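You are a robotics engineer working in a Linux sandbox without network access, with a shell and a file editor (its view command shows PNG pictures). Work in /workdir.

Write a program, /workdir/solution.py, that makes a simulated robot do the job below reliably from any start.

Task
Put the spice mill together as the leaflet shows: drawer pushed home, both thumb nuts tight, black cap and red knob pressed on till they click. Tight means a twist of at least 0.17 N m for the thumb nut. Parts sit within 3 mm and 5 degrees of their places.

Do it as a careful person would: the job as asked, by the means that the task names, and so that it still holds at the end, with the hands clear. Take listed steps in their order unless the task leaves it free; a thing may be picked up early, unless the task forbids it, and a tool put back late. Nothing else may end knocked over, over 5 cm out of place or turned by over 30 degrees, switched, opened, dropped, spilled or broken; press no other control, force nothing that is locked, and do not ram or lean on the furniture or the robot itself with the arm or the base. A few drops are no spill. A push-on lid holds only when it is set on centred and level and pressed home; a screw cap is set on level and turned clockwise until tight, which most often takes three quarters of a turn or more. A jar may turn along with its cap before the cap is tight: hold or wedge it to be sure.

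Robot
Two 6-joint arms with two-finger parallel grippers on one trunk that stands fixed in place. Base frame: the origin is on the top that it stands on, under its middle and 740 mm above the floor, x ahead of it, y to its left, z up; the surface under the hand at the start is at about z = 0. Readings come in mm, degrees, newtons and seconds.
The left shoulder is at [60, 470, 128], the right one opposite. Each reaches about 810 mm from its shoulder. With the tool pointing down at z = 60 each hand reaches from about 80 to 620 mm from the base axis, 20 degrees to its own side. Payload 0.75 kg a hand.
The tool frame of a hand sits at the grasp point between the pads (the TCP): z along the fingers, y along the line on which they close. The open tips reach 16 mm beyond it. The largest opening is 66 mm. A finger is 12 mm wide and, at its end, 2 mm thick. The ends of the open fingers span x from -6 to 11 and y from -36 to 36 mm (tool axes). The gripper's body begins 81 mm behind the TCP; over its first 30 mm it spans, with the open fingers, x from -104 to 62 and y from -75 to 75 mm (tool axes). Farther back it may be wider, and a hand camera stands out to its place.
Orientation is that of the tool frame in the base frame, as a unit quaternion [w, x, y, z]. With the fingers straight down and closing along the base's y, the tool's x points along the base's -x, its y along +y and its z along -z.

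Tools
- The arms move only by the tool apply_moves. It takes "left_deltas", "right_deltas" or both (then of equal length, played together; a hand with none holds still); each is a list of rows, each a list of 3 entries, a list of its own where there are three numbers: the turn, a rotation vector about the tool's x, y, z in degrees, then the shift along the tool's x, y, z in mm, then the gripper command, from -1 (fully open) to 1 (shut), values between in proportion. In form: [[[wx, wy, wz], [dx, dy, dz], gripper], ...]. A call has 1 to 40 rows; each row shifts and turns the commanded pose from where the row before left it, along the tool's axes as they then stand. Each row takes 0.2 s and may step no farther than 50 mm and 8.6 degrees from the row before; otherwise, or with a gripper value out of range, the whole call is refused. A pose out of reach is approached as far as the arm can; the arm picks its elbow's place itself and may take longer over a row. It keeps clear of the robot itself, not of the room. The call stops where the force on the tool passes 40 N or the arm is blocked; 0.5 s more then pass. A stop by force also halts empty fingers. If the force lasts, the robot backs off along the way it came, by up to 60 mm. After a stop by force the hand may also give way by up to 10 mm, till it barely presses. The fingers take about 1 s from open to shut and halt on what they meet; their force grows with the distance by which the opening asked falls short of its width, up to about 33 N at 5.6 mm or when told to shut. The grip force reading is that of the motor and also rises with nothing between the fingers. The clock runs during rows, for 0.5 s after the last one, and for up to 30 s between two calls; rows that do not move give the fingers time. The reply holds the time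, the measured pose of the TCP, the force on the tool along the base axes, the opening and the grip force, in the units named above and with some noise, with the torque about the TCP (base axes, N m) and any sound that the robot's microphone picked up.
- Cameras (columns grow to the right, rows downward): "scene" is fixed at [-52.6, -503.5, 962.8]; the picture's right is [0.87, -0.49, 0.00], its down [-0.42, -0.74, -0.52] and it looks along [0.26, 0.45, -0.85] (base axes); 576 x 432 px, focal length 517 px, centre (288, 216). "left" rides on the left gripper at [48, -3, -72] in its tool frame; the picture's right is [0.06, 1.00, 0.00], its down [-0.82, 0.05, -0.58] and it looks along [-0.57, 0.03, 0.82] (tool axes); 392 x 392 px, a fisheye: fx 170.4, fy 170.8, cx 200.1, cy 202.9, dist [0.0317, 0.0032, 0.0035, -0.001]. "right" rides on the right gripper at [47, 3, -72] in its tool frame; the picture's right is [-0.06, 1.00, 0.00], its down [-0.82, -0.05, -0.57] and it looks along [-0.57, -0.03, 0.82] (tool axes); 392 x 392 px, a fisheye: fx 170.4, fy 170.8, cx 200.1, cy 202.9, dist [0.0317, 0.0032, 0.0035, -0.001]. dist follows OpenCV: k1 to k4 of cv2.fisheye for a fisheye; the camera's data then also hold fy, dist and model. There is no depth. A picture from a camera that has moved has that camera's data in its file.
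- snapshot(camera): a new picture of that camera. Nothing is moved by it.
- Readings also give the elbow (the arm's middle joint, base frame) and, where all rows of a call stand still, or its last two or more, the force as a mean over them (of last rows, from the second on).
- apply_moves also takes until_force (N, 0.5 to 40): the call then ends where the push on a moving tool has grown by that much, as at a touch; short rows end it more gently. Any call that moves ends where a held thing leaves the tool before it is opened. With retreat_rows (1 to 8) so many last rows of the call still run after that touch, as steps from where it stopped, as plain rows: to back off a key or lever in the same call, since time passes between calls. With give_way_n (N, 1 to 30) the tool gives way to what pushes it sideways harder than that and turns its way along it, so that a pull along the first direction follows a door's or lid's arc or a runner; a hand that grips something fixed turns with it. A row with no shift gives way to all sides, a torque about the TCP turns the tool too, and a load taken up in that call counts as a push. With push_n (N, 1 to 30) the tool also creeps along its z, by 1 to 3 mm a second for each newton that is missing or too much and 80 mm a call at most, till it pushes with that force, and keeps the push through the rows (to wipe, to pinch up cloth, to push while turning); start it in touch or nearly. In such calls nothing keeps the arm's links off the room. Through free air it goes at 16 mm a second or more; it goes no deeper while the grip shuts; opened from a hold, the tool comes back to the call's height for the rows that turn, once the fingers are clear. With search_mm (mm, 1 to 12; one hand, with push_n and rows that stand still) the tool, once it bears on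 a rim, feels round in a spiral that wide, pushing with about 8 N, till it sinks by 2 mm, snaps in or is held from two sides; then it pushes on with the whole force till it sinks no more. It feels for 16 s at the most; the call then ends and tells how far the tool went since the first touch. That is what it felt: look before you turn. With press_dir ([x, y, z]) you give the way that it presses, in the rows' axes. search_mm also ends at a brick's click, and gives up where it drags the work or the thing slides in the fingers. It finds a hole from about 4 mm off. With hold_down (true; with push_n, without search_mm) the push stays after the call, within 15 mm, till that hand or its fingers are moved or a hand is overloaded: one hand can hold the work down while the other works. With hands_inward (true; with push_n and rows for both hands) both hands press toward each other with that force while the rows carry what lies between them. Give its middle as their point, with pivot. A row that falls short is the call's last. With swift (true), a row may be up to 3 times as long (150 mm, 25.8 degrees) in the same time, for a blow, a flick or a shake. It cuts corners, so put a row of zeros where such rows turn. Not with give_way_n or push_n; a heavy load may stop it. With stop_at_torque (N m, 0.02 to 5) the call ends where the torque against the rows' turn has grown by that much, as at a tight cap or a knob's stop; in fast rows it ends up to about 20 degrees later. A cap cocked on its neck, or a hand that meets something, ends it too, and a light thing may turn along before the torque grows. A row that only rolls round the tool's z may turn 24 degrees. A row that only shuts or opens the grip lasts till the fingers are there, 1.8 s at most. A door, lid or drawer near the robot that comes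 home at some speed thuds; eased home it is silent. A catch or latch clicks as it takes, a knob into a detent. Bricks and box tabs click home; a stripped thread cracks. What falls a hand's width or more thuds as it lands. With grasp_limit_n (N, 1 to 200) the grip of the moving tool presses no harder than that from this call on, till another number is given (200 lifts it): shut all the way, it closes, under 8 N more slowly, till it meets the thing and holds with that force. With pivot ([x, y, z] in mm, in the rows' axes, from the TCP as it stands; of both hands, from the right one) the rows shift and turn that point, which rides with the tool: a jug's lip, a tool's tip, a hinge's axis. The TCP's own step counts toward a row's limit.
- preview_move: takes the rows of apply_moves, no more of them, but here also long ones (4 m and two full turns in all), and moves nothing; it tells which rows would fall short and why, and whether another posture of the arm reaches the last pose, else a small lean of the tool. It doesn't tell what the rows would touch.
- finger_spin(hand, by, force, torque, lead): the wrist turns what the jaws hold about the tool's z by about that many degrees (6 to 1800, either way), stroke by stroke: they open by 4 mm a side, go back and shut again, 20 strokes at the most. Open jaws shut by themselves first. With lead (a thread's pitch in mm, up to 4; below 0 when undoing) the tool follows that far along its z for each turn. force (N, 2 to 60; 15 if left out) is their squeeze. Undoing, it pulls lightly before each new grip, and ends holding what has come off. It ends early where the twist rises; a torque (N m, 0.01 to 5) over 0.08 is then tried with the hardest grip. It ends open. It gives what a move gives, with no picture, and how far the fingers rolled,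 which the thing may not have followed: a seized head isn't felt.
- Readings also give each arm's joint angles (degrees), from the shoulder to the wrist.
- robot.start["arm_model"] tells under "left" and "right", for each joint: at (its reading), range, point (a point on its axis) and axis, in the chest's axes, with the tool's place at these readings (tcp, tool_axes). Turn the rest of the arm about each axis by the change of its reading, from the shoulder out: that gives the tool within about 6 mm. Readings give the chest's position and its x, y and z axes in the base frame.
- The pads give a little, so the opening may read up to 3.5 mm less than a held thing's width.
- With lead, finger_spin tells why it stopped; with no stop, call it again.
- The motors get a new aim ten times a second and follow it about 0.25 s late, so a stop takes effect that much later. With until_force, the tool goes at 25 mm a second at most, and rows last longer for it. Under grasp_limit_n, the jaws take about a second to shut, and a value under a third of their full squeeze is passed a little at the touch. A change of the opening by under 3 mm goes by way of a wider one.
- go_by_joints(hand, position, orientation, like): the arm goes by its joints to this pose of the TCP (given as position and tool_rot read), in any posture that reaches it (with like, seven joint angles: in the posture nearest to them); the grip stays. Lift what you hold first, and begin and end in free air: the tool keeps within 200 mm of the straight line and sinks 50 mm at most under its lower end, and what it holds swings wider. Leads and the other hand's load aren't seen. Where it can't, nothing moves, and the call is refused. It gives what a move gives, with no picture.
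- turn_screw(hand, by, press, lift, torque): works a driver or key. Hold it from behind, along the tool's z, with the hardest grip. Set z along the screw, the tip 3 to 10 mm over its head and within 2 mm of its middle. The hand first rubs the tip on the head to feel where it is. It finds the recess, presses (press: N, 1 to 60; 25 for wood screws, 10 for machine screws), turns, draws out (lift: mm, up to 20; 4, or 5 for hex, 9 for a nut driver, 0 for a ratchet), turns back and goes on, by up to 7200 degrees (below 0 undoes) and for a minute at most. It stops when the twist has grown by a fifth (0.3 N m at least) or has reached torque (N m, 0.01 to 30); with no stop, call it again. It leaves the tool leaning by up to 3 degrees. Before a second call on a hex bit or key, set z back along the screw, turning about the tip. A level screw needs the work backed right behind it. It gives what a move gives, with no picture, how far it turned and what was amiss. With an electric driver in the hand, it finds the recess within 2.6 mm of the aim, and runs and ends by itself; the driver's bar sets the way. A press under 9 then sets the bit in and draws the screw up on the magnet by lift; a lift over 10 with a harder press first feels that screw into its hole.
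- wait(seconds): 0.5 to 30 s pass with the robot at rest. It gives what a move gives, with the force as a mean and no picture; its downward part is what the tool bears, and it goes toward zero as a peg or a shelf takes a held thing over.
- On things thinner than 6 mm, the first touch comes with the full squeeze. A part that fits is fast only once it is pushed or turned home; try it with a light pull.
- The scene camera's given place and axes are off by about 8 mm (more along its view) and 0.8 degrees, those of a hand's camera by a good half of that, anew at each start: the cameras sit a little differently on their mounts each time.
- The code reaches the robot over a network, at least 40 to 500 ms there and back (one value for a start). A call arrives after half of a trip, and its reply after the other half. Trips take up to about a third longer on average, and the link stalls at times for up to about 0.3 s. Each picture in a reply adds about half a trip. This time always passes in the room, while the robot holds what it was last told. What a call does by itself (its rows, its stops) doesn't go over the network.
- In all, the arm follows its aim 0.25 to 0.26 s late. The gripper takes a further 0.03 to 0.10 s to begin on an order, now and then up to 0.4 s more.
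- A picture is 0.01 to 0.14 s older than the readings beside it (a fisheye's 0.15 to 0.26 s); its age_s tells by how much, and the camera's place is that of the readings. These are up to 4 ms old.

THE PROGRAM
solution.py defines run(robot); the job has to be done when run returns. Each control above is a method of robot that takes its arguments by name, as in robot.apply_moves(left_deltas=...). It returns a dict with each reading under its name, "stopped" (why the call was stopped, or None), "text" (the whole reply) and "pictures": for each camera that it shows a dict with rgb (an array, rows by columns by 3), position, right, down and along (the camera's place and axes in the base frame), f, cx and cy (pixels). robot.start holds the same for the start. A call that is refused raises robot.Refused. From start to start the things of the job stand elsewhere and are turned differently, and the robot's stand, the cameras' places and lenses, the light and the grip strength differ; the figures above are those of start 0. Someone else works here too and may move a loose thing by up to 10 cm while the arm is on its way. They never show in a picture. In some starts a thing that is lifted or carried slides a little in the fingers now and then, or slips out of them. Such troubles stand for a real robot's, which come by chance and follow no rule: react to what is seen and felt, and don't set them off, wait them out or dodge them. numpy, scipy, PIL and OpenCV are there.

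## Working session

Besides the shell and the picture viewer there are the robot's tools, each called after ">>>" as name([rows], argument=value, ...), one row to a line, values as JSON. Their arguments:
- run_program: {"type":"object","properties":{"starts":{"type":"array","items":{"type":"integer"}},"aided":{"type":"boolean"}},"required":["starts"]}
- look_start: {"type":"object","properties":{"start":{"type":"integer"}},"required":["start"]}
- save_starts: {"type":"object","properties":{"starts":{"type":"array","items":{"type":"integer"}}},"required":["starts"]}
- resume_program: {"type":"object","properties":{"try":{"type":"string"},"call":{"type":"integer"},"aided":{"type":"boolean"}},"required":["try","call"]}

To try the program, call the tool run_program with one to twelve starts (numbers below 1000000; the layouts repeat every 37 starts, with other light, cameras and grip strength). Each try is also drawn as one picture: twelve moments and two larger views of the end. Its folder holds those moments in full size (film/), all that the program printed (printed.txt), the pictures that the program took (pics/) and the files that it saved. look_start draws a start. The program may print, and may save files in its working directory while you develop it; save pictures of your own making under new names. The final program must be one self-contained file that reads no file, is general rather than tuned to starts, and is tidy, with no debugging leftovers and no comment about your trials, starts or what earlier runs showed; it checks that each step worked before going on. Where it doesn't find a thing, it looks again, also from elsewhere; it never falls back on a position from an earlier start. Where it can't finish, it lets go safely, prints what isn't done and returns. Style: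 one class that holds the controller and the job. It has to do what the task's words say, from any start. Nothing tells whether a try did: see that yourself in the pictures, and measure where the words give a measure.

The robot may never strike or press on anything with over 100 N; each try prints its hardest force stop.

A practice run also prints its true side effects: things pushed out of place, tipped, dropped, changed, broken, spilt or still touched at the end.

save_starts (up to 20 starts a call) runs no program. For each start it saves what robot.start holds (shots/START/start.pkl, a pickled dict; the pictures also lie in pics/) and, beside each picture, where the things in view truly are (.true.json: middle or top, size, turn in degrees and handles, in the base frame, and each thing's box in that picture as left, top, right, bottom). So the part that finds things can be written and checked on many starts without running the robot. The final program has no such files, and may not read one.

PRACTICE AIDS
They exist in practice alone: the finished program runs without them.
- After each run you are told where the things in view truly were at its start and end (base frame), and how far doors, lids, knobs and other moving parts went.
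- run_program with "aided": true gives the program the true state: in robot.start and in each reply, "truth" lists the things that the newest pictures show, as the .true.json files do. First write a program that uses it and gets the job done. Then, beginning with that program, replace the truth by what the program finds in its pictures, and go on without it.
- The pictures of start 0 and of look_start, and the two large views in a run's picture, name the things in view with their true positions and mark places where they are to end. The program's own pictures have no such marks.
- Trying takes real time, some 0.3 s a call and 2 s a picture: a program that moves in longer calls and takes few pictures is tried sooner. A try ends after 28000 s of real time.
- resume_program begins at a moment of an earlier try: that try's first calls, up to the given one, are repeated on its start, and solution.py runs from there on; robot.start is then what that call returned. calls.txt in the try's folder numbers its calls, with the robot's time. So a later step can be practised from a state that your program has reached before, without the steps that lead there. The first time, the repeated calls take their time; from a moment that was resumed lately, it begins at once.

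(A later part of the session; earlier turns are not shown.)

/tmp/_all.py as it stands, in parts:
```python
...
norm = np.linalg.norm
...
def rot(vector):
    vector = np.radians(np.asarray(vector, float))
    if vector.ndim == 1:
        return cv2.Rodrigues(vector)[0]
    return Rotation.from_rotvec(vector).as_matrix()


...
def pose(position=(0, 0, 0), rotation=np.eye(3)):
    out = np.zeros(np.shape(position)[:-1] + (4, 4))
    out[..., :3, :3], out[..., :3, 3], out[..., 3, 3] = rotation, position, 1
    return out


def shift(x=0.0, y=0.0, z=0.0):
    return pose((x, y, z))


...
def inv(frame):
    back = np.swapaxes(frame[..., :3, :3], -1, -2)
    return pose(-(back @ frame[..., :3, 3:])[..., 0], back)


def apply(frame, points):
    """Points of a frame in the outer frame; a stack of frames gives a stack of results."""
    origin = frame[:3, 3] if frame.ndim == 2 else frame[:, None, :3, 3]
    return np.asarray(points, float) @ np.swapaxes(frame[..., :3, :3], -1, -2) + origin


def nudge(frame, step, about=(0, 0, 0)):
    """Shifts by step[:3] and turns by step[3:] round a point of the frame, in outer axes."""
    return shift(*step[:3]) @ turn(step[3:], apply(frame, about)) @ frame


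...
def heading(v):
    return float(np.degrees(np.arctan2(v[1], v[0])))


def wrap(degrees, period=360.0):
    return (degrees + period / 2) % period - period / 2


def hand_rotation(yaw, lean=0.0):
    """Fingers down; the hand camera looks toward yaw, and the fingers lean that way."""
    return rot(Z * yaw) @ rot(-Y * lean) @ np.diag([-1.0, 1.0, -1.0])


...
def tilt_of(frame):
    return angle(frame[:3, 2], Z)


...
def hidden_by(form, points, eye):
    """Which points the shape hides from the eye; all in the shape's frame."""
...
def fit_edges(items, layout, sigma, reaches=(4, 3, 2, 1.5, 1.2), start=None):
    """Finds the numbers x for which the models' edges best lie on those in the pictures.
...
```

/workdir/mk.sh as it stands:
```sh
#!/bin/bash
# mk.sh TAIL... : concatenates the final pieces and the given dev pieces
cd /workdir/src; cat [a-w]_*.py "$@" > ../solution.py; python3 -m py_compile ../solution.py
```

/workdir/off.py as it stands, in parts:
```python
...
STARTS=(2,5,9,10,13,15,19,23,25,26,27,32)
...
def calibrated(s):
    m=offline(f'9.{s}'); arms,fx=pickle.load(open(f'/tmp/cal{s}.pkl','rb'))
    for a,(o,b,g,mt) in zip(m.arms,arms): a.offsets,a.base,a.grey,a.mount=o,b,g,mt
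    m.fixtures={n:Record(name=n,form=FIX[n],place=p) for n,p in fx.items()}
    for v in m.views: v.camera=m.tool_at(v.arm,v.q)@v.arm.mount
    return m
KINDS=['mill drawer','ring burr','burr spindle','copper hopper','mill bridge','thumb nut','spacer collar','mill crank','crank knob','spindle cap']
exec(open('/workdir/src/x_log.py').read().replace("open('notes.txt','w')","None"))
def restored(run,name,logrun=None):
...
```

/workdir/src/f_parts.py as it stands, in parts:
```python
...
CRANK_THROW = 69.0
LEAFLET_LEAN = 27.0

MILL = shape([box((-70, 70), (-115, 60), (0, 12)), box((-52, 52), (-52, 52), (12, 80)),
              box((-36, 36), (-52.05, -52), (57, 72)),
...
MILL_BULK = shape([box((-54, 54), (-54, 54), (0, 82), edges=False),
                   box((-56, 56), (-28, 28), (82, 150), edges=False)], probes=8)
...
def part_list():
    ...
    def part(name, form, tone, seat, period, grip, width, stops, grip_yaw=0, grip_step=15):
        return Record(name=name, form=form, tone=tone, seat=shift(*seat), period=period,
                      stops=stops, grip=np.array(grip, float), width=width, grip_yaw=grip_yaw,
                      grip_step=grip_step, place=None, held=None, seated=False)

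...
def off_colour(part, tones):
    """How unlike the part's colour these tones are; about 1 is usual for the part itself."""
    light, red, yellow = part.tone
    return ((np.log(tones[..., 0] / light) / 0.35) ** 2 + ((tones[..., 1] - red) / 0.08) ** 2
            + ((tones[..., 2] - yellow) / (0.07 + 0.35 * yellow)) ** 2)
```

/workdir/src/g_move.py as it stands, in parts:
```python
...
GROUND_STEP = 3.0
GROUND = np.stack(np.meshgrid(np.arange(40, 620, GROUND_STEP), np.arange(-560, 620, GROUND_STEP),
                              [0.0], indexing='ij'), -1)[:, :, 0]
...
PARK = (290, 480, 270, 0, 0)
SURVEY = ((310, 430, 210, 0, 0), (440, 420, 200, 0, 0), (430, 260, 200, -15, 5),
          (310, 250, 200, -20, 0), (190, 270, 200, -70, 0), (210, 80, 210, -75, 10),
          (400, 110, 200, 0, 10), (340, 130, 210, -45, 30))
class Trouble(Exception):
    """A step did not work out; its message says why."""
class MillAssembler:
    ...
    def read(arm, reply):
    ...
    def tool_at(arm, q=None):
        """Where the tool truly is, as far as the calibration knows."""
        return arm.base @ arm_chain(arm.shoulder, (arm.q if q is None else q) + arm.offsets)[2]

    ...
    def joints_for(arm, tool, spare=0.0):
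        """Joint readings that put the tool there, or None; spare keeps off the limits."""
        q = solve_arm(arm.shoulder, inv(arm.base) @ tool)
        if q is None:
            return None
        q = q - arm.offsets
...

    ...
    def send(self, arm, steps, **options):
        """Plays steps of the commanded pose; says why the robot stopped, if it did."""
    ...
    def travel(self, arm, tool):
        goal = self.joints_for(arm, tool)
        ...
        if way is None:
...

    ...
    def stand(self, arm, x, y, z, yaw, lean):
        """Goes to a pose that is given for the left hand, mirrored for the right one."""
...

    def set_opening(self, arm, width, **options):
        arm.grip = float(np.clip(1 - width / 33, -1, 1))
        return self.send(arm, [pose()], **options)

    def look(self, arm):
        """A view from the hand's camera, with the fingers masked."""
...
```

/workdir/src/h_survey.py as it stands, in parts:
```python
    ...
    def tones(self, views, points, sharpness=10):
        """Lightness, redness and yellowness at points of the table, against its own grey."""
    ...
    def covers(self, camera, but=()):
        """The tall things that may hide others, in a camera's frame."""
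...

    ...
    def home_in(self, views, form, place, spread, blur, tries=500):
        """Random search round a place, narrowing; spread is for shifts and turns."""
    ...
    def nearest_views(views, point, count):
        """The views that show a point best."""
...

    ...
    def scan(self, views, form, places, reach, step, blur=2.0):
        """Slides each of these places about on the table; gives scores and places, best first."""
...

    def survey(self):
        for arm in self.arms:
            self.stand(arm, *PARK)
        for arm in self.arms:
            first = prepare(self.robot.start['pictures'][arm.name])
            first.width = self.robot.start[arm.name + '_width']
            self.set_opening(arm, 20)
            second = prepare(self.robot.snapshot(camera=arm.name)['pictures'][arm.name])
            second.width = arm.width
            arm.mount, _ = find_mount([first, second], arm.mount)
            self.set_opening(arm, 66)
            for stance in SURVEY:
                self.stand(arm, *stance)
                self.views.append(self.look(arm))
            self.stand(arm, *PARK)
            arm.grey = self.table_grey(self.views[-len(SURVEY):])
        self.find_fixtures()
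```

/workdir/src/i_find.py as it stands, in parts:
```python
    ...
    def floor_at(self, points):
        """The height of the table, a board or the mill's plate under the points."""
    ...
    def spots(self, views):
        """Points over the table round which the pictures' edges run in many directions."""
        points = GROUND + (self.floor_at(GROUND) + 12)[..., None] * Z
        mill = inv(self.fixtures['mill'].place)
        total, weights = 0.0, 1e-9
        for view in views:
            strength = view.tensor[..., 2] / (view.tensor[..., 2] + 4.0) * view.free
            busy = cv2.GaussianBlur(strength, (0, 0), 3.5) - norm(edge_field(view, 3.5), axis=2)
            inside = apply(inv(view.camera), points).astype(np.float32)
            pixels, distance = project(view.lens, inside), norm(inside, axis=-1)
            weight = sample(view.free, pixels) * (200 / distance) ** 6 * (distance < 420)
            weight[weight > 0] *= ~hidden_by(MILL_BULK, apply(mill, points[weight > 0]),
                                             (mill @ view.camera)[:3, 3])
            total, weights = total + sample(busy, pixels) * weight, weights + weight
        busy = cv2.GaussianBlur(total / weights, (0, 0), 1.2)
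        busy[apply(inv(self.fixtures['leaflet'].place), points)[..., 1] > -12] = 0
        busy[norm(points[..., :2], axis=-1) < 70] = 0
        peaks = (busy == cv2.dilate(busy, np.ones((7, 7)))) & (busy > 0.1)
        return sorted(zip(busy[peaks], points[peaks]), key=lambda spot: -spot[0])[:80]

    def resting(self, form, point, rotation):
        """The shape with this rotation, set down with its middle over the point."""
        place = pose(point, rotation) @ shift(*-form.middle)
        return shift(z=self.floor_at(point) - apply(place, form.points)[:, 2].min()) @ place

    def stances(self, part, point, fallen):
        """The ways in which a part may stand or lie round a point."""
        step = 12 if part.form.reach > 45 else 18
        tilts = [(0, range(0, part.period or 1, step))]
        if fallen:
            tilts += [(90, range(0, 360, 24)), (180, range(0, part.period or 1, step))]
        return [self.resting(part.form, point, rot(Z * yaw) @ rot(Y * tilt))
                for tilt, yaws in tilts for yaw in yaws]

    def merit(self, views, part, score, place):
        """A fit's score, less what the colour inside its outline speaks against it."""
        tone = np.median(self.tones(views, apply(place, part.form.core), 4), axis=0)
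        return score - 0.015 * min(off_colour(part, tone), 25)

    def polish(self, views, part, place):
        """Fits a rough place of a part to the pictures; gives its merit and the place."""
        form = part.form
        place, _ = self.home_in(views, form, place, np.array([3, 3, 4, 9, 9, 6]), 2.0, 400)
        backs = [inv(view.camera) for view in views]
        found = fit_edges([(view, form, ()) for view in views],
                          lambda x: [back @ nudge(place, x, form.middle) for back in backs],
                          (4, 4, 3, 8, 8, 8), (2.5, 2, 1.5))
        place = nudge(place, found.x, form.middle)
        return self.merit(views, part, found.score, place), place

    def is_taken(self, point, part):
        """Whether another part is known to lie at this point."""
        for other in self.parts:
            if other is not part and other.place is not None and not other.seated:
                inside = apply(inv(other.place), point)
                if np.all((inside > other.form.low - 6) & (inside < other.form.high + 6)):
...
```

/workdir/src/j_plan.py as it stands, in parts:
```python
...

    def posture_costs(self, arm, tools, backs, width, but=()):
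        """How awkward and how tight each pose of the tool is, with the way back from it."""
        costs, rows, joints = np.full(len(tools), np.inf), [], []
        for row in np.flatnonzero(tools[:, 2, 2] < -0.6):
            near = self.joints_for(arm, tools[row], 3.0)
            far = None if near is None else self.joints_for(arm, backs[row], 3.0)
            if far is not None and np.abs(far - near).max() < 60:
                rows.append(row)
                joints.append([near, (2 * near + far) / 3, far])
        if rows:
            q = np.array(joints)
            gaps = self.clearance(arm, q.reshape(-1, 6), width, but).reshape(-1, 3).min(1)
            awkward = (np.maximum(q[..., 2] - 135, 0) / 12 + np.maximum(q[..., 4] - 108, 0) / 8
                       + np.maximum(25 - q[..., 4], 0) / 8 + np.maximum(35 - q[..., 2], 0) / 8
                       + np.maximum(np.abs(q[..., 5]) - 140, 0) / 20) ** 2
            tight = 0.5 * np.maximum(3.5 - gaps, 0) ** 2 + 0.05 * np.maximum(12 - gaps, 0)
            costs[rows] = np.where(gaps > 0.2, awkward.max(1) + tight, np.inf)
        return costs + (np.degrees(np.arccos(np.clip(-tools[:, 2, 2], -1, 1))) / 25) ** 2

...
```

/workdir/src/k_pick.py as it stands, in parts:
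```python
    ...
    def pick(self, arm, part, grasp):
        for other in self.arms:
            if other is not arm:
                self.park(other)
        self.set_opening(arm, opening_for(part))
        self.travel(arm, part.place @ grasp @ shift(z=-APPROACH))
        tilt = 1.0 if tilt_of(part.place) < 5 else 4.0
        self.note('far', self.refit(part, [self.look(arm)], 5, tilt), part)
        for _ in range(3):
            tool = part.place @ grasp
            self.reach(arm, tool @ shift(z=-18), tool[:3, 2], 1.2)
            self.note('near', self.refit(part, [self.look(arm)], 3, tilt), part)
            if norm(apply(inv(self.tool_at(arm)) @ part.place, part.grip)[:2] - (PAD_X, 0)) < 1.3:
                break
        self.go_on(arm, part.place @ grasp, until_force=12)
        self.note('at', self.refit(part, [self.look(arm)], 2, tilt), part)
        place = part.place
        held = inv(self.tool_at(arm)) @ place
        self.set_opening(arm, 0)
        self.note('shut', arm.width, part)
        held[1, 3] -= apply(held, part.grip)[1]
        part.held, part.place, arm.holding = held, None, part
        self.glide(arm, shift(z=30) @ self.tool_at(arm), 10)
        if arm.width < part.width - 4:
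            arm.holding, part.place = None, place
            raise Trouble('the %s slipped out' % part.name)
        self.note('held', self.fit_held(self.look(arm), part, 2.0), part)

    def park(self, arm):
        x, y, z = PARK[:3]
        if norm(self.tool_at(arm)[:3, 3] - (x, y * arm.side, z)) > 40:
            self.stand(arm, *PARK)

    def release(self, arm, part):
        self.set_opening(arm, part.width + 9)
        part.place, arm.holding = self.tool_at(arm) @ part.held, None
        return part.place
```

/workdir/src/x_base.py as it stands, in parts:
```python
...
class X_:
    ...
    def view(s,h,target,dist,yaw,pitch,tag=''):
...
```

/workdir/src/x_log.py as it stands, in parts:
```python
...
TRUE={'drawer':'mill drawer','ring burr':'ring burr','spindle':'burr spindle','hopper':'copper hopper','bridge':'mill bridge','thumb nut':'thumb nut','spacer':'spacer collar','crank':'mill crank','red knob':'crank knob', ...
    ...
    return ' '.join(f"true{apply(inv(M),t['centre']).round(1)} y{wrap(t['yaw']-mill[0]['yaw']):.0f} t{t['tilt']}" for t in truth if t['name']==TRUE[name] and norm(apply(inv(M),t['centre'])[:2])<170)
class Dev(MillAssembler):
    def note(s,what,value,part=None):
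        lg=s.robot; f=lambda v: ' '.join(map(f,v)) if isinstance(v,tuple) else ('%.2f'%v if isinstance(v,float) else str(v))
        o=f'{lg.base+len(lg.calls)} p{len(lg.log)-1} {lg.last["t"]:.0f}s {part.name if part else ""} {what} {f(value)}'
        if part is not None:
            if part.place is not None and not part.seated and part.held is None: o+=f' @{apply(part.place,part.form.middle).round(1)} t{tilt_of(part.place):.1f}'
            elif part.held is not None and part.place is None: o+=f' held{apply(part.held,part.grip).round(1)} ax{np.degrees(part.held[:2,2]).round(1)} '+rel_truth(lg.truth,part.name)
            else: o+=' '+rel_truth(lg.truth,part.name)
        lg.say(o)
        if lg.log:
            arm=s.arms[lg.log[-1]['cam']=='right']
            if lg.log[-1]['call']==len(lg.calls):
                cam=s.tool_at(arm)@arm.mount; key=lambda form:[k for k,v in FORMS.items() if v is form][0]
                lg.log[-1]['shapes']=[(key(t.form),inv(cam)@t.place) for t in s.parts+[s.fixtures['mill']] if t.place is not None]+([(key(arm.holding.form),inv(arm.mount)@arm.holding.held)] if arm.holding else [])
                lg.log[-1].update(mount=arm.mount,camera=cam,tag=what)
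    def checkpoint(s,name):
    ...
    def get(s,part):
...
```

```bash
cd /workdir && python3 - <<'EOF'
p='src/i_find.py'; s=open(p).read()
s=s[:s.index("        busy[apply(inv(self.fixtures['leaflet']")]+'''        busy[apply(inv(self.fixtures['leaflet'].place), points)[..., 1] > -12] = 0
        for foot, radius in [((0, 0), 70)] + [(arm.shoulder[:2], 115) for arm in self.arms]:
            busy[norm(points[..., :2] - foot, axis=-1) < radius] = 0
        peaks = (busy == cv2.dilate(busy, np.ones((7, 7)))) & (busy > 0.25)
        return list(zip(points[peaks], np.minimum(0.6 * busy[peaks] - 0.33, 0)))

    def resting(self, form, point, rotation):
        """The shape with this rotation, set down with its middle over the point."""
        place = pose(point, rotation) @ shift(*-form.middle)
        return shift(z=self.floor_at(point) - apply(place, form.points)[:, 2].min()) @ place

    def stances(self, part, point, tilts):
        """The ways in which a part may stand or lie round a point."""
        step, period = 12 if part.form.reach > 45 else 18, part.period or 1
        return [self.resting(part.form, point, rot(Z * yaw) @ rot(Y * tilt) @ rot(Z * roll))
                for tilt in tilts for roll in range(0, period if tilt % 180 else 1, 90)
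                for yaw in range(0, 360 if tilt % 180 else period, step)]

    def merit(self, views, part, score, place):
        """A fit's score, less what its colour, its tilt and its height speak against it."""
        points = apply(place, part.form.points)
        height = (points[:, 2] - self.floor_at(points)).min()
        tone = np.median(self.tones(views, apply(place, part.form.core), 4), axis=0)
        return (score - 0.015 * min(off_colour(part, tone), 25) - 0.0003 * tilt_of(place)
                - 0.005 * max(abs(height) - 12, 0))

    def polish(self, views, part, place):
        """Fits a rough place of a part to pictures, each of which may be a little off."""
        form, count = part.form, len(views)
        place, _ = self.home_in(views, form, place, np.array([3, 3, 2, 9, 9, 6]), 2.0, 400)
        backs = [inv(view.camera) for view in views]

        def layout(x):
            slips = [(0, 0)] + list(x[6:].reshape(-1, 2))
            return [shift(*slip) @ back @ nudge(place, x[:6], form.middle)
                    for slip, back in zip(slips, backs)]

        found = fit_edges([(view, form, self.covers(view.camera)) for view in views], layout,
                          (4, 4, 2, 8, 8, 8) + (2, 2) * (count - 1), (3, 2.5, 2, 1.5, 1.2))
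        place = nudge(place, found.x[:6], form.middle)
        return self.merit(views, part, found.score, place), place

    def is_taken(self, point, part):
        """Whether another part is known to lie at this point."""
        for other in self.parts:
            if other is not part and other.place is not None:
                inside = apply(inv(other.place), point)
                if np.all((inside > other.form.low - 6) & (inside < other.form.high + 6)):
                    return True
        return False

    def search(self, part, views, spots, tilts):
        """Places near the spots that look like the part, each with its merit; the best first."""
        form, rough = part.form, []
        patch = np.stack(np.meshgrid(*[np.arange(-12, 13, 4)] * 2, [0]), -1).reshape(-1, 3)
        for spot, bonus in spots:
            near = self.nearest_views(views, spot, 3)
            if (near and not self.is_taken(spot, part)
                    and off_colour(part, self.tones(near, spot + patch, 4)).min() < 4):
                found = self.scan(near, form, self.stances(part, spot, tilts),
                                  *((36, 4.5) if form.reach > 40 else (15, 3)))
                rough += [(self.merit(near, part, score, place) + bonus, bonus, place, near)
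                          for score, place in found[:2]]
        rough.sort(key=lambda lead: -lead[0])
        leads = []
        for _, bonus, place, near in rough[:10]:
            merit, place = self.polish(near, part, place)
            if not self.is_taken(apply(place, form.middle), part):
                leads.append((merit + bonus, place))
        leads.sort(key=lambda lead: -lead[0])
        middles = [apply(place, form.middle) for _, place in leads]
        return [place for k, (merit, place) in enumerate(leads) if merit > -0.05
                and all(norm(middles[k] - other) > 25 for other in middles[:k])]

    def peer(self, point, distance, besides=None):
        """A view of a point from a hand that hovers over it; besides is a view to differ from."""
        tools = np.array([pose(point, hand_rotation(yaw, lean)) @ shift(z=-distance - more)
                          for more in (0, 45, 90) for lean in (0, 25) for yaw in range(0, 360, 30)])
        mill, options = inv(self.fixtures['mill'].place), []
        for arm in self.arms:
            costs = self.posture_costs(arm, tools, tools @ shift(z=-15), 66, room=15)
            for tool, cost in zip(tools, costs):
                eye = (tool @ arm.mount)[:3, 3]
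                if np.isfinite(cost) and not hidden_by(MILL_BULK, apply(mill, [point]),
                                                       apply(mill, eye))[0]:
                    cost += norm(eye - point) / 40 + norm(self.joints_for(arm, tool) - arm.q) / 150
                    if besides is not None:
                        cost += 9 * (arm is not besides.arm) - norm(eye - besides.camera[:3, 3]) / 35
                    options.append((cost, arm, tool))
        if not options:
            raise Trouble('no hand can look there')
        _, arm, tool = min(options, key=lambda option: option[0])
        self.take_turn(arm)
        self.set_opening(arm, 66)
        self.travel(arm, tool)
        return self.look(arm)

    def recognise(self, part, views, lead):
        """How the part lies near a lead, judged from close views; with the merit."""
        form, point = part.form, apply(lead, part.form.middle)
        best = (-1, lead)
        for tilts in ((0,), (30, 60, 90, 120, 150, 180)):
            if best[0] < 0.3 or not part.period:
                found = self.scan(views, form, [lead] + self.stances(part, point, tilts), 18, 3, 2.5)
                best = max([best] + [self.polish(views, part, place) for _, place in found[:5]],
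                           key=lambda entry: entry[0])
        return best

    def confirm(self, part, lead):
        """Looks at a lead from close by; if the part is there, notes how it lies."""
        part.place = lead
        top = apply(lead, part.form.points)[:, 2].max()
        point = apply(lead, part.form.middle)
        distance = max(top - point[2] + 50, 70)
        views = [self.peer(point, distance)]
        merit, place = self.recognise(part, views, lead)
        self.note('first', merit, part, place)
        if merit > 0.08 and (merit < 0.3 or tilt_of(place) > 8):
            views.append(self.peer(apply(place, part.form.middle), distance, views[0]))
            merit, place = self.recognise(part, views, place)
            self.note('second', merit, part, place)
        found = merit > 0.16 and not self.is_taken(apply(place, part.form.middle), part)
        part.place = place if found else None
        return found

    def leads_in(self, views, part, tilts=(0, 60, 90, 180)):
        return self.search(part, views, self.spots(views), tilts)

    def locate(self, part, leads):
        """Finds the part: at one of the leads, else round about, else anywhere on the table."""
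        if any(self.confirm(part, lead) for lead in leads[:3]):
            return
        if leads:
            point = apply(leads[0], part.form.middle) * (1, 1, 0)
            views = [self.peer(point, 170)]
            views.append(self.peer(point, 170, views[0]))
            if any(self.confirm(part, lead) for lead in self.leads_in(views, part)[:2]):
                return
        views = [view for arm in self.arms for view in self.look_around(arm)]
        if not any(self.confirm(part, lead) for lead in self.leads_in(views, part)[:4]):
            raise Trouble('the %s is nowhere to be seen' % part.name)

    def find_parts(self):
        """Picks the parts out of the survey, the large ones first, and looks at each closely."""
        spots, leads = self.spots(self.views), []
        for part in sorted(self.parts, key=lambda part: (part.holder is None, -part.form.reach)):
            found = self.search(part, self.views, spots, (0,) if part.period else (0, 60, 90))
            if part.holder is not None:
                found.insert(0, self.fixtures['works board'].place @ part.holder)
            part.place = found[0] if found else None
            leads.append((part, found))
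        leads.sort(key=lambda entry: -entry[1][0][1, 3] if entry[1] else np.inf)
        for part, found in leads:
            self.locate(part, found)
'''
open(p,'w').write(s)

p='src/f_parts.py'; s=open(p).read()
s=s.replace("grip_step=grip_step, place=None, held=None, seated=False)","grip_step=grip_step, holder=HOLDERS.get(name), place=None, held=None,\n                      seated=False)")
s=s.replace("LEAFLET_LEAN = 27.0\n","LEAFLET_LEAN = 27.0\nHOLDERS = {'spindle': shift(70, 75, 6), 'bridge': shift(-43, 15, 25)}\n")
open(p,'w').write(s)

p='src/g_move.py'; s=open(p).read()
s=s.replace("np.arange(-560, 620, GROUND_STEP)","np.arange(-560, 570, GROUND_STEP)")
s=s.replace('''    def set_opening(self, arm, width, **options):
        arm.grip = float(np.clip(1 - width / 33, -1, 1))
        return self.send(arm, [pose()], **options)
''','''    def park(self, arm):
        x, y, z = PARK[:3]
        if norm(self.tool_at(arm)[:3, 3] - (x, y * arm.side, z)) > 40:
            self.stand(arm, *PARK)

    def take_turn(self, arm):
        """Gets the other arm out of this one's way."""
        self.park(self.arms[arm is self.arms[0]])

    def set_opening(self, arm, width, **options):
        grip = float(np.clip(1 - width / 33, -1, 1))
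        if grip != arm.grip or options:
            arm.grip = grip
            self.send(arm, [pose()], **options)
''')
open(p,'w').write(s)

p='src/k_pick.py'; s=open(p).read()
s=s.replace('''        for other in self.arms:
            if other is not arm:
                self.park(other)
''','''        self.take_turn(arm)
''')
s=s.replace('''    def park(self, arm):
        x, y, z = PARK[:3]
        if norm(self.tool_at(arm)[:3, 3] - (x, y * arm.side, z)) > 40:
            self.stand(arm, *PARK)

''','')
open(p,'w').write(s)

p='src/h_survey.py'; s=open(p).read()
s=s.replace('''            self.set_opening(arm, 66)
            for stance in SURVEY:
                self.stand(arm, *stance)
                self.views.append(self.look(arm))
            self.stand(arm, *PARK)
            arm.grey''','''            self.views += self.look_around(arm)
            arm.grey''')
s=s.replace('''    def survey(self):
''','''    def look_around(self, arm):
        self.take_turn(arm)
        self.set_opening(arm, 66)
        views = []
        for stance in SURVEY:
            self.stand(arm, *stance)
            views.append(self.look(arm))
        return views

    def survey(self):
''')
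open(p,'w').write(s)

p='src/j_plan.py'; s=open(p).read()
s=s.replace("def posture_costs(self, arm, tools, backs, width, but=()):","def posture_costs(self, arm, tools, backs, width, but=(), room=0.2):").replace("np.where(gaps > 0.2,","np.where(gaps > room,")
open(p,'w').write(s)

p='src/x_log.py'; s=open(p).read()
s=s.replace("def note(s,what,value,part=None):","def note(s,what,value,part=None,place=None):\n        if place is not None:\n            kept,part.place=part.place,place; s.note(what,value,part); part.place=kept; return")
s=s.replace("""o+=f' @{apply(part.place,part.form.middle).round(1)} t{tilt_of(part.place):.1f}'""","""o+=f' @{apply(part.place,part.form.middle).round(1)} t{tilt_of(part.place):.1f}'+off_truth(lg.truth,part)""")
s=s.replace("class Dev(","""def off_truth(truth,part):
    ts=[t for t in truth or [] if t['name']==TRUE[part.name]]
    if not ts: return ''
    c=apply(part.place,part.form.middle); t=min(ts,key=lambda t:norm(c-t['centre']))
    return f" err{(c-t['centre']).round()} T{t['tilt']}"+(f" y{wrap(heading(part.place[:3,0])-t['yaw'],part.period):.0f}" if part.period else '')
class Dev(""")
open(p,'w').write(s)
EOF
cat > d4.py <<'EOF'
from off import *
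for s in (map(int,sys.argv[1:]) if sys.argv[1:] else STARTS):
    m=calibrated(s); t0=time.time(); o=f'{s}:'
    def loc(p,found):
        global o
        ts=[t for t in m.truth if t['name']==TRUE[p.name]]
        d=[min(norm((apply(pl,p.form.middle)-t['centre'])[:2]) for t in ts) for pl in found]
        o+=f" {p.name[:5]} "+'/'.join('%.0f'%x for x in d[:3])
    m.locate=loc; m.find_parts()
    print(o,'%.0fs'%(time.time()-t0),flush=True)
EOF
(python3 d4.py 2 5 9 10 13 15 > /tmp/o1 &  python3 d4.py 19 23 25 26 27 32 > /tmp/o2; wait); cat /tmp/o1 /tmp/o2
```

```text
2: ring  4/678/802 bridg 4/7 hoppe 5/79/269 drawe 4 spind 4/5/88 crank 13/278/506 black 11/334/203 red k 9 thumb 10/696/160 thumb 16/11/692 space 9/700/637 26s
5: hoppe 9 ring  9/758/809 bridg 7/8/932 spind 8/8/594 drawe 24 crank 9/114 space 10/498/599 black 9/396/574 thumb 8/89/582 thumb 10/8/89 red k 10 34s
9: ring  2/849/732 hoppe 3/128/340 bridg 3/2/118 spind 5/5/281 drawe 5 crank 10/255/133 black 15/264/357 thumb 15/595/142 red k 10 space 10/217/422 thumb 6/15/595 30s
10: bridg 3/3 ring  5/445/564 spind 2/4/193 hoppe 3/100/280 drawe 2 black 2/123/94 thumb 5/437/471 thumb 2/6/437 red k 1 space 2/397/138 crank 3/270/588 30s
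13: drawe 17/5/136 bridg 3/1/547 hoppe 5 spind 2/3/500 ring  2/486/419 space 2/109/501 thumb 3/6/460 red k 10 black 3/512/359 crank 69/240/118 thumb 5/509/460 26s
15: drawe 9/759/106 bridg 4/4/261 hoppe 6 spind 5/4/137 ring  7/588/403 red k 7 thumb 2/561/82 black 5/445/637 crank 8/126/208 space 6/685/994 thumb 5/2/82 30s
19: hoppe 2 bridg 1/1/941 spind 1/1/85 ring  1/372/632 drawe 2 thumb 1/191/348 red k 3 black 3/429/318 crank 3/137/325 space 2/119/248 thumb 3/1/194 30s
23: hoppe 5/225 bridg 4/4/710 drawe 5/635 ring  4/497 spind 4/5/149 crank 4/375 thumb 5/182/455 thumb 4/5/181 red k 5 space 7/601/133 black 7/376/637 30s
25: ring  4/508/713 bridg 4/4/494 hoppe 5/395 spind 4/2/811 drawe 3/354/176 crank 6/543/134 thumb 3/3/137 thumb 3/136/491 space 4/201/402 red k 2 black 3/580/322 24s
26: bridg 1/0 hoppe 1/245/85 drawe 1 spind 1/2/442 ring  1/543/380 black 2/198/141 red k 4 space 3/296/146 crank 2/66 thumb 3/5/657 thumb 4/657/535 27s
27: hoppe 6 bridg 2/5/120 ring  3/695/690 spind 2/5/447 drawe 4/220 black 1/337/611 crank 1/416/146 space 2/452/343 red k 2 thumb 1/1/720 thumb 1/720/566 33s
32: hoppe 6 bridg 6/5 spind 5/6/306 drawe 3 ring  4/532/149 thumb 2/183 black 1/411/184 crank 1/227 red k 2 space 4/660/784 thumb 3/2/218 34s
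```

```bash
cd /workdir && cat > src/x8.py <<'EOF'


@guarded
def run(lg):
    m=Dev(lg); m.survey(); m.find_parts(); m.checkpoint('0')
EOF
./mk.sh x_log.py x8.py
```

```text
(no output)
```

>>> run_program(starts=[2,5,10,14,13,19,23,25], aided=true)

```text
start 2: the program ran to its end; ended at 151 s after 81 calls; force stops 0; side effects: none; picture: runs/020_start2/film.png
truly, at the start (base frame, mm): spice mill body middle [359.0, 20.0, 74.0], turned 43.0 degrees; mill drawer middle [228.0, 265.0, 34.0], turned 69.0 degrees; ring burr middle [244.0, 437.0, 21.0], turned -156.0 degrees; burr spindle middle [421.0, 241.0, 67.0], turned -100.0 degrees; copper hopper middle [469.0, 318.0, 40.0], turned 115.0 degrees; mill bridge middle [381.0, 363.0, 29.0], turned -100.0 degrees; spacer collar middle [278.0, -388.0, 19.0], turned -121.0 degrees; mill crank middle [303.0, -125.0, 11.0], turned -178.0 degrees; thumb nut middle [445.0, -383.0, 7.0], turned 18.0 degrees; thumb nut middle [450.0, -332.0, 7.0], turned 102.0 degrees; spindle cap middle [172.0, -158.0, 8.0], turned -88.0 degrees; crank knob middle [142.0, -224.0, 11.0], turned -140.0 degrees; mill crank board middle [299.0, -292.0, 5.0], turned -103.0 degrees; spice mill leaflet middle [609.0, 7.0, 133.0], turned -89.0 degrees; mill works board middle [359.0, 323.0, 12.0], turned -100.0 degrees
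truly, at the end (base frame, mm): spice mill body middle [359.0, 20.0, 74.0], turned 43.0 degrees; mill drawer middle [228.0, 265.0, 34.0], turned 69.0 degrees; ring burr middle [244.0, 437.0, 21.0], turned -156.0 degrees; burr spindle middle [421.0, 241.0, 67.0], turned -100.0 degrees; copper hopper middle [469.0, 318.0, 40.0], turned 115.0 degrees; mill bridge middle [381.0, 363.0, 29.0], turned -100.0 degrees; spacer collar middle [278.0, -388.0, 19.0], turned -121.0 degrees; mill crank middle [303.0, -125.0, 11.0], turned -178.0 degrees; thumb nut middle [445.0, -383.0, 7.0], turned 18.0 degrees; thumb nut middle [450.0, -332.0, 7.0], turned 102.0 degrees; spindle cap middle [172.0, -158.0, 8.0], turned -88.0 degrees; crank knob middle [142.0, -224.0, 11.0], turned -140.0 degrees; mill crank board middle [299.0, -292.0, 5.0], turned -103.0 degrees; shipping label middle [245.0, 620.0, 75.0], turned -90.0 degrees; label feeder middle [271.0, 620.0, 38.0], turned -90.0 degrees; mill works board middle [359.0, 323.0, 12.0], turned -100.0 degrees

start 5: the program ran to its end; ended at 140 s after 77 calls; force stops 0; side effects: none; picture: runs/020_start5/film.png
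truly, at the start (base frame, mm): spice mill body middle [200.0, 102.0, 74.0], turned 81.0 degrees; mill drawer middle [202.0, 270.0, 35.0], turned -76.0 degrees; ring burr middle [208.0, 445.0, 30.0], turned -117.0 degrees; burr spindle middle [384.0, 286.0, 67.0], turned -90.0 degrees; copper hopper middle [431.0, 494.0, 30.0], turned -15.0 degrees; mill bridge middle [325.0, 399.0, 29.0], turned -90.0 degrees; spacer collar middle [355.0, -207.0, 19.0], turned 140.0 degrees; mill crank middle [296.0, -104.0, 11.0], turned -21.0 degrees; thumb nut middle [398.0, -334.0, 7.0], turned -22.0 degrees; thumb nut middle [420.0, -279.0, 12.0], turned 101.0 degrees; spindle cap middle [178.0, -229.0, 8.0], turned 110.0 degrees; crank knob middle [186.0, -344.0, 18.0], turned 149.0 degrees; mill crank board middle [320.0, -229.0, 5.0], turned -83.0 degrees; spice mill leaflet middle [548.0, 88.0, 133.0], turned -89.0 degrees; mill works board middle [310.0, 356.0, 12.0], turned -90.0 degrees
truly, at the end (base frame, mm): spice mill body middle [200.0, 102.0, 74.0], turned 81.0 degrees; mill drawer middle [202.0, 270.0, 35.0], turned -76.0 degrees; ring burr middle [208.0, 445.0, 30.0], turned -117.0 degrees; burr spindle middle [384.0, 286.0, 67.0], turned -90.0 degrees; copper hopper middle [431.0, 494.0, 30.0], turned -15.0 degrees; mill bridge middle [325.0, 399.0, 29.0], turned -90.0 degrees; spacer collar middle [355.0, -207.0, 19.0], turned 140.0 degrees; mill crank middle [296.0, -104.0, 11.0], turned -21.0 degrees; thumb nut middle [398.0, -334.0, 7.0], turned -22.0 degrees; thumb nut middle [420.0, -279.0, 12.0], turned 101.0 degrees; spindle cap middle [178.0, -229.0, 8.0], turned 110.0 degrees; crank knob middle [186.0, -344.0, 18.0], turned 149.0 degrees;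 mill crank board middle [320.0, -229.0, 5.0], turned -83.0 degrees; shipping label middle [195.0, 670.0, 75.0], turned -90.0 degrees; mill works board middle [310.0, 356.0, 12.0], turned -90.0 degrees; label feeder middle [221.0, 670.0, 38.0], turned -90.0 degrees

start 10: the program ran to its end; ended at 163 s after 81 calls; force stops 0; side effects: none; picture: runs/020_start10/film.png
truly, at the start (base frame, mm): spice mill body middle [331.0, 18.0, 74.0], turned 179.0 degrees; mill drawer middle [212.0, 182.0, 29.0], turned -158.0 degrees; ring burr middle [206.0, 309.0, 21.0], turned 50.0 degrees; burr spindle middle [415.0, 239.0, 67.0], turned -90.0 degrees; copper hopper middle [337.0, 231.0, 40.0], turned 138.0 degrees; mill bridge middle [354.0, 352.0, 29.0], turned -90.0 degrees; spacer collar middle [465.0, -294.0, 9.0], turned -52.0 degrees; mill crank middle [349.0, -402.0, 11.0], turned 151.0 degrees; thumb nut middle [449.0, -139.0, 7.0], turned 164.0 degrees; thumb nut middle [326.0, -120.0, 12.0], turned -166.0 degrees; spindle cap middle [198.0, 2.0, 8.0], turned 162.0 degrees; crank knob middle [142.0, -246.0, 18.0], turned -70.0 degrees; mill crank board middle [319.0, -243.0, 5.0], turned -83.0 degrees; mill works board middle [339.0, 309.0, 12.0], turned -90.0 degrees; spice mill leaflet middle [606.0, 37.0, 133.0], turned -87.0 degrees
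truly, at the end (base frame, mm): spice mill body middle [331.0, 18.0, 74.0], turned 179.0 degrees; mill drawer middle [212.0, 182.0, 29.0], turned -158.0 degrees; ring burr middle [206.0, 309.0, 21.0], turned 50.0 degrees; burr spindle middle [415.0, 239.0, 67.0], turned -90.0 degrees; copper hopper middle [337.0, 231.0, 40.0], turned 138.0 degrees; mill bridge middle [354.0, 352.0, 29.0], turned -90.0 degrees; spacer collar middle [465.0, -294.0, 9.0], turned -52.0 degrees; mill crank middle [349.0, -402.0, 11.0], turned 151.0 degrees; thumb nut middle [449.0, -139.0, 7.0], turned 164.0 degrees; thumb nut middle [326.0, -120.0, 12.0], turned -166.0 degrees; spindle cap middle [198.0, 2.0, 8.0], turned 162.0 degrees; crank knob middle [142.0, -246.0, 18.0], turned -70.0 degrees; mill crank board middle [319.0, -243.0, 5.0], turned -83.0 degrees; shipping label middle [245.0, 620.0, 75.0], turned -90.0 degrees; label feeder middle [271.0, 620.0, 38.0], turned -90.0 degrees; mill works board middle [339.0, 309.0, 12.0], turned -90.0 degrees

start 14: the program ran to its end; ended at 150 s after 79 calls; force stops 0; side effects: none; picture: runs/020_start14/film.png
truly, at the start (base frame, mm): spice mill body middle [328.0, -38.0, 74.0], turned -106.0 degrees; mill drawer middle [143.0, 254.0, 28.0], turned 71.0 degrees; ring burr middle [459.0, 296.0, 13.0], turned 43.0 degrees; burr spindle middle [366.0, 222.0, 67.0], turned -99.0 degrees; copper hopper middle [294.0, 101.0, 23.0], turned 105.0 degrees; mill bridge middle [324.0, 342.0, 29.0], turned -99.0 degrees; spacer collar middle [424.0, -389.0, 9.0], turned 13.0 degrees; mill crank middle [144.0, -75.0, 11.0], turned -166.0 degrees; thumb nut middle [378.0, -302.0, 12.0], turned -43.0 degrees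; thumb nut middle [429.0, -316.0, 7.0], turned 20.0 degrees; spindle cap middle [324.0, -234.0, 18.0], turned -144.0 degrees; crank knob middle [154.0, -183.0, 18.0], turned 103.0 degrees; mill crank board middle [292.0, -260.0, 5.0], turned -91.0 degrees; spice mill leaflet middle [556.0, 34.0, 133.0], turned -91.0 degrees; mill works board middle [302.0, 302.0, 12.0], turned -99.0 degrees
truly, at the end (base frame, mm): spice mill body middle [328.0, -38.0, 74.0], turned -106.0 degrees; mill drawer middle [143.0, 254.0, 28.0], turned 71.0 degrees; ring burr middle [459.0, 296.0, 13.0], turned 43.0 degrees; burr spindle middle [366.0, 222.0, 67.0], turned -99.0 degrees; copper hopper middle [294.0, 101.0, 23.0], turned 105.0 degrees; mill bridge middle [324.0, 342.0, 29.0], turned -99.0 degrees; spacer collar middle [424.0, -389.0, 9.0], turned 13.0 degrees; mill crank middle [144.0, -75.0, 11.0], turned -166.0 degrees; thumb nut middle [378.0, -302.0, 12.0], turned -43.0 degrees; thumb nut middle [429.0, -316.0, 7.0], turned 20.0 degrees; spindle cap middle [324.0, -234.0, 18.0], turned -144.0 degrees; crank knob middle [154.0, -183.0, 18.0], turned 103.0 degrees; mill crank board middle [292.0, -260.0, 5.0], turned -91.0 degrees; shipping label middle [195.0, 620.0, 75.0], turned -90.0 degrees; label feeder middle [221.0, 620.0, 38.0], turned -90.0 degrees; mill works board middle [302.0, 302.0, 12.0], turned -99.0 degrees

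start 13: the program ran to its end; ended at 165 s after 85 calls; force stops 0; side effects: none; picture: runs/020_start13/film.png
truly, at the start (base frame, mm): spice mill body middle [288.0, -14.0, 74.0], turned 144.0 degrees; mill drawer middle [254.0, 419.0, 33.0], turned -144.0 degrees; ring burr middle [211.0, 196.0, 17.0], turned -20.0 degrees; burr spindle middle [420.0, 221.0, 67.0], turned -90.0 degrees; copper hopper middle [202.0, 324.0, 27.0], turned 51.0 degrees; mill bridge middle [359.0, 333.0, 29.0], turned -90.0 degrees; spacer collar middle [483.0, -134.0, 9.0], turned -23.0 degrees; mill crank middle [407.0, -356.0, 18.0], turned -107.0 degrees; thumb nut middle [428.0, -164.0, 7.0], turned -20.0 degrees; thumb nut middle [242.0, -388.0, 7.0], turned 94.0 degrees; spindle cap middle [436.0, -232.0, 8.0], turned -91.0 degrees; crank knob middle [203.0, -211.0, 18.0], turned -12.0 degrees; mill crank board middle [335.0, -247.0, 5.0], turned -87.0 degrees; mill works board middle [345.0, 290.0, 12.0], turned -90.0 degrees; spice mill leaflet middle [610.0, 17.0, 133.0], turned -90.0 degrees
truly, at the end (base frame, mm): spice mill body middle [288.0, -14.0, 74.0], turned 144.0 degrees; mill drawer middle [254.0, 419.0, 33.0], turned -144.0 degrees; ring burr middle [211.0, 196.0, 17.0], turned -20.0 degrees; burr spindle middle [420.0, 221.0, 67.0], turned -90.0 degrees; copper hopper middle [202.0, 324.0, 27.0], turned 51.0 degrees; mill bridge middle [359.0, 333.0, 29.0], turned -90.0 degrees; spacer collar middle [483.0, -134.0, 9.0], turned -23.0 degrees; mill crank middle [407.0, -356.0, 18.0], turned -107.0 degrees; thumb nut middle [428.0, -164.0, 7.0], turned -20.0 degrees; thumb nut middle [242.0, -388.0, 7.0], turned 94.0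 degrees; spindle cap middle [436.0, -232.0, 8.0], turned -91.0 degrees; crank knob middle [203.0, -211.0, 18.0], turned -12.0 degrees; mill crank board middle [335.0, -247.0, 5.0], turned -87.0 degrees; label feeder middle [271.0, 620.0, 38.0], turned -90.0 degrees; mill works board middle [345.0, 290.0, 12.0], turned -90.0 degrees; marmalade jar middle [120.0, 675.0, 26.0], turned -90.0 degrees

start 19: the program ran to its end; ended at 171 s after 81 calls; force stops 0; side effects: none; picture: runs/020_start19/film.png
truly, at the start (base frame, mm): spice mill body middle [295.0, 62.0, 74.0], turned -91.0 degrees; mill drawer middle [262.0, 224.0, 30.0], turned -138.0 degrees; ring burr middle [131.0, 245.0, 13.0], turned 104.0 degrees; burr spindle middle [379.0, 283.0, 67.0], turned -97.0 degrees; copper hopper middle [361.0, 503.0, 30.0], turned -6.0 degrees; mill bridge middle [333.0, 402.0, 29.0], turned -97.0 degrees; spacer collar middle [239.0, -193.0, 19.0], turned -160.0 degrees; mill crank middle [164.0, -209.0, 11.0], turned -143.0 degrees; thumb nut middle [128.0, 131.0, 7.0], turned -34.0 degrees; thumb nut middle [343.0, -358.0, 7.0], turned -97.0 degrees; spindle cap middle [234.0, -77.0, 8.0], turned -58.0 degrees; crank knob middle [432.0, 41.0, 18.0], turned 24.0 degrees; mill crank board middle [299.0, -227.0, 5.0], turned -85.0 degrees; spice mill leaflet middle [565.0, 77.0, 133.0], turned -89.0 degrees; mill works board middle [312.0, 361.0, 12.0], turned -97.0 degrees
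truly, at the end (base frame, mm): spice mill body middle [295.0, 62.0, 74.0], turned -91.0 degrees; mill drawer middle [262.0, 224.0, 30.0], turned -138.0 degrees; ring burr middle [131.0, 245.0, 13.0], turned 104.0 degrees; burr spindle middle [379.0, 283.0, 67.0], turned -97.0 degrees; copper hopper middle [361.0, 503.0, 30.0], turned -6.0 degrees; mill bridge middle [333.0, 402.0, 29.0], turned -97.0 degrees; spacer collar middle [239.0, -193.0, 19.0], turned -160.0 degrees; mill crank middle [164.0, -209.0, 11.0], turned -143.0 degrees; thumb nut middle [128.0, 131.0, 7.0], turned -34.0 degrees; thumb nut middle [343.0, -358.0, 7.0], turned -97.0 degrees; spindle cap middle [234.0, -77.0, 8.0], turned -58.0 degrees; crank knob middle [432.0, 41.0, 18.0], turned 24.0 degrees; mill crank board middle [299.0, -227.0, 5.0], turned -85.0 degrees; shipping label middle [195.0, 670.0, 75.0], turned -90.0 degrees; mill works board middle [312.0, 361.0, 12.0], turned -97.0 degrees; label feeder middle [221.0, 670.0, 38.0], turned -90.0 degrees

start 23: the program ran to its end; ended at 162 s after 81 calls; force stops 0; side effects: none; picture: runs/020_start23/film.png
truly, at the start (base frame, mm): spice mill body middle [364.0, 22.0, 74.0], turned -108.0 degrees; mill drawer middle [203.0, 227.0, 30.0], turned 130.0 degrees; ring burr middle [321.0, 206.0, 30.0], turned -100.0 degrees; burr spindle middle [415.0, 200.0, 67.0], turned -90.0 degrees; copper hopper middle [262.0, 427.0, 23.0], turned -57.0 degrees; mill bridge middle [355.0, 313.0, 29.0], turned -90.0 degrees; spacer collar middle [463.0, -405.0, 8.0], turned -86.0 degrees; mill crank middle [223.0, -84.0, 11.0], turned 90.0 degrees; thumb nut middle [375.0, -134.0, 7.0], turned 104.0 degrees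; thumb nut middle [220.0, -276.0, 7.0], turned 83.0 degrees; spindle cap middle [323.0, -422.0, 18.0], turned 179.0 degrees; crank knob middle [204.0, -393.0, 18.0], turned -47.0 degrees; mill crank board middle [356.0, -354.0, 5.0], turned -87.0 degrees; mill works board middle [340.0, 270.0, 12.0], turned -90.0 degrees; spice mill leaflet middle [591.0, -4.0, 133.0], turned -88.0 degrees
truly, at the end (base frame, mm): spice mill body middle [364.0, 22.0, 74.0], turned -108.0 degrees; mill drawer middle [203.0, 227.0, 30.0], turned 130.0 degrees; ring burr middle [321.0, 206.0, 30.0], turned -100.0 degrees; burr spindle middle [415.0, 200.0, 67.0], turned -90.0 degrees; copper hopper middle [262.0, 427.0, 23.0], turned -57.0 degrees; mill bridge middle [355.0, 313.0, 29.0], turned -90.0 degrees; spacer collar middle [463.0, -405.0, 8.0], turned -86.0 degrees; mill crank middle [223.0, -84.0, 11.0], turned 90.0 degrees; thumb nut middle [375.0, -134.0, 7.0], turned 104.0 degrees; thumb nut middle [220.0, -276.0, 7.0], turned 83.0 degrees; spindle cap middle [323.0, -422.0, 18.0], turned 179.0 degrees; crank knob middle [204.0, -393.0, 18.0], turned -47.0 degrees; mill crank board middle [356.0, -354.0, 5.0], turned -87.0 degrees; shipping label middle [245.0, 570.0, 75.0], turned -90.0 degrees; label feeder middle [271.0, 570.0, 38.0], turned -90.0 degrees; marmalade jar middle [120.0, 625.0, 26.0], turned -90.0 degrees

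start 25: the program ran to its end; ended at 178 s after 83 calls; force stops 0; side effects: none; picture: runs/020_start25/film.png
truly, at the start (base frame, mm): spice mill body middle [207.0, -14.0, 74.0], turned -102.0 degrees; mill drawer middle [316.0, 162.0, 29.0], turned 98.0 degrees; ring burr middle [449.0, 414.0, 17.0], turned -34.0 degrees; burr spindle middle [413.0, 242.0, 67.0], turned -82.0 degrees; copper hopper middle [396.0, 319.0, 40.0], turned 100.0 degrees; mill bridge middle [338.0, 346.0, 29.0], turned -82.0 degrees; spacer collar middle [389.0, -219.0, 19.0], turned -14.0 degrees; mill crank middle [406.0, -100.0, 11.0], turned -93.0 degrees; thumb nut middle [252.0, -166.0, 11.0], turned 143.0 degrees; thumb nut middle [448.0, -92.0, 7.0], turned -21.0 degrees; spindle cap middle [324.0, -409.0, 8.0], turned 168.0 degrees; crank knob middle [181.0, -248.0, 18.0], turned 66.0 degrees; mill crank board middle [340.0, -260.0, 5.0], turned -90.0 degrees; mill works board middle [329.0, 301.0, 12.0], turned -82.0 degrees; spice mill leaflet middle [602.0, -17.0, 133.0], turned -85.0 degrees
truly, at the end (base frame, mm): spice mill body middle [207.0, -14.0, 74.0], turned -102.0 degrees; mill drawer middle [316.0, 162.0, 29.0], turned 98.0 degrees; ring burr middle [449.0, 414.0, 17.0], turned -34.0 degrees; burr spindle middle [413.0, 242.0, 67.0], turned -82.0 degrees; copper hopper middle [396.0, 319.0, 40.0], turned 100.0 degrees; mill bridge middle [338.0, 346.0, 29.0], turned -82.0 degrees; spacer collar middle [389.0, -219.0, 19.0], turned -14.0 degrees; mill crank middle [406.0, -100.0, 11.0], turned -93.0 degrees; thumb nut middle [252.0, -166.0, 11.0], turned 143.0 degrees; thumb nut middle [448.0, -92.0, 7.0], turned -21.0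 degrees; spindle cap middle [324.0, -409.0, 8.0], turned 168.0 degrees; crank knob middle [181.0, -248.0, 18.0], turned 66.0 degrees; mill crank board middle [340.0, -260.0, 5.0], turned -90.0 degrees; shipping label middle [245.0, 620.0, 75.0], turned -90.0 degrees; label feeder middle [271.0, 620.0, 38.0], turned -90.0 degrees; mill works board middle [329.0, 301.0, 12.0], turned -82.0 degrees
```

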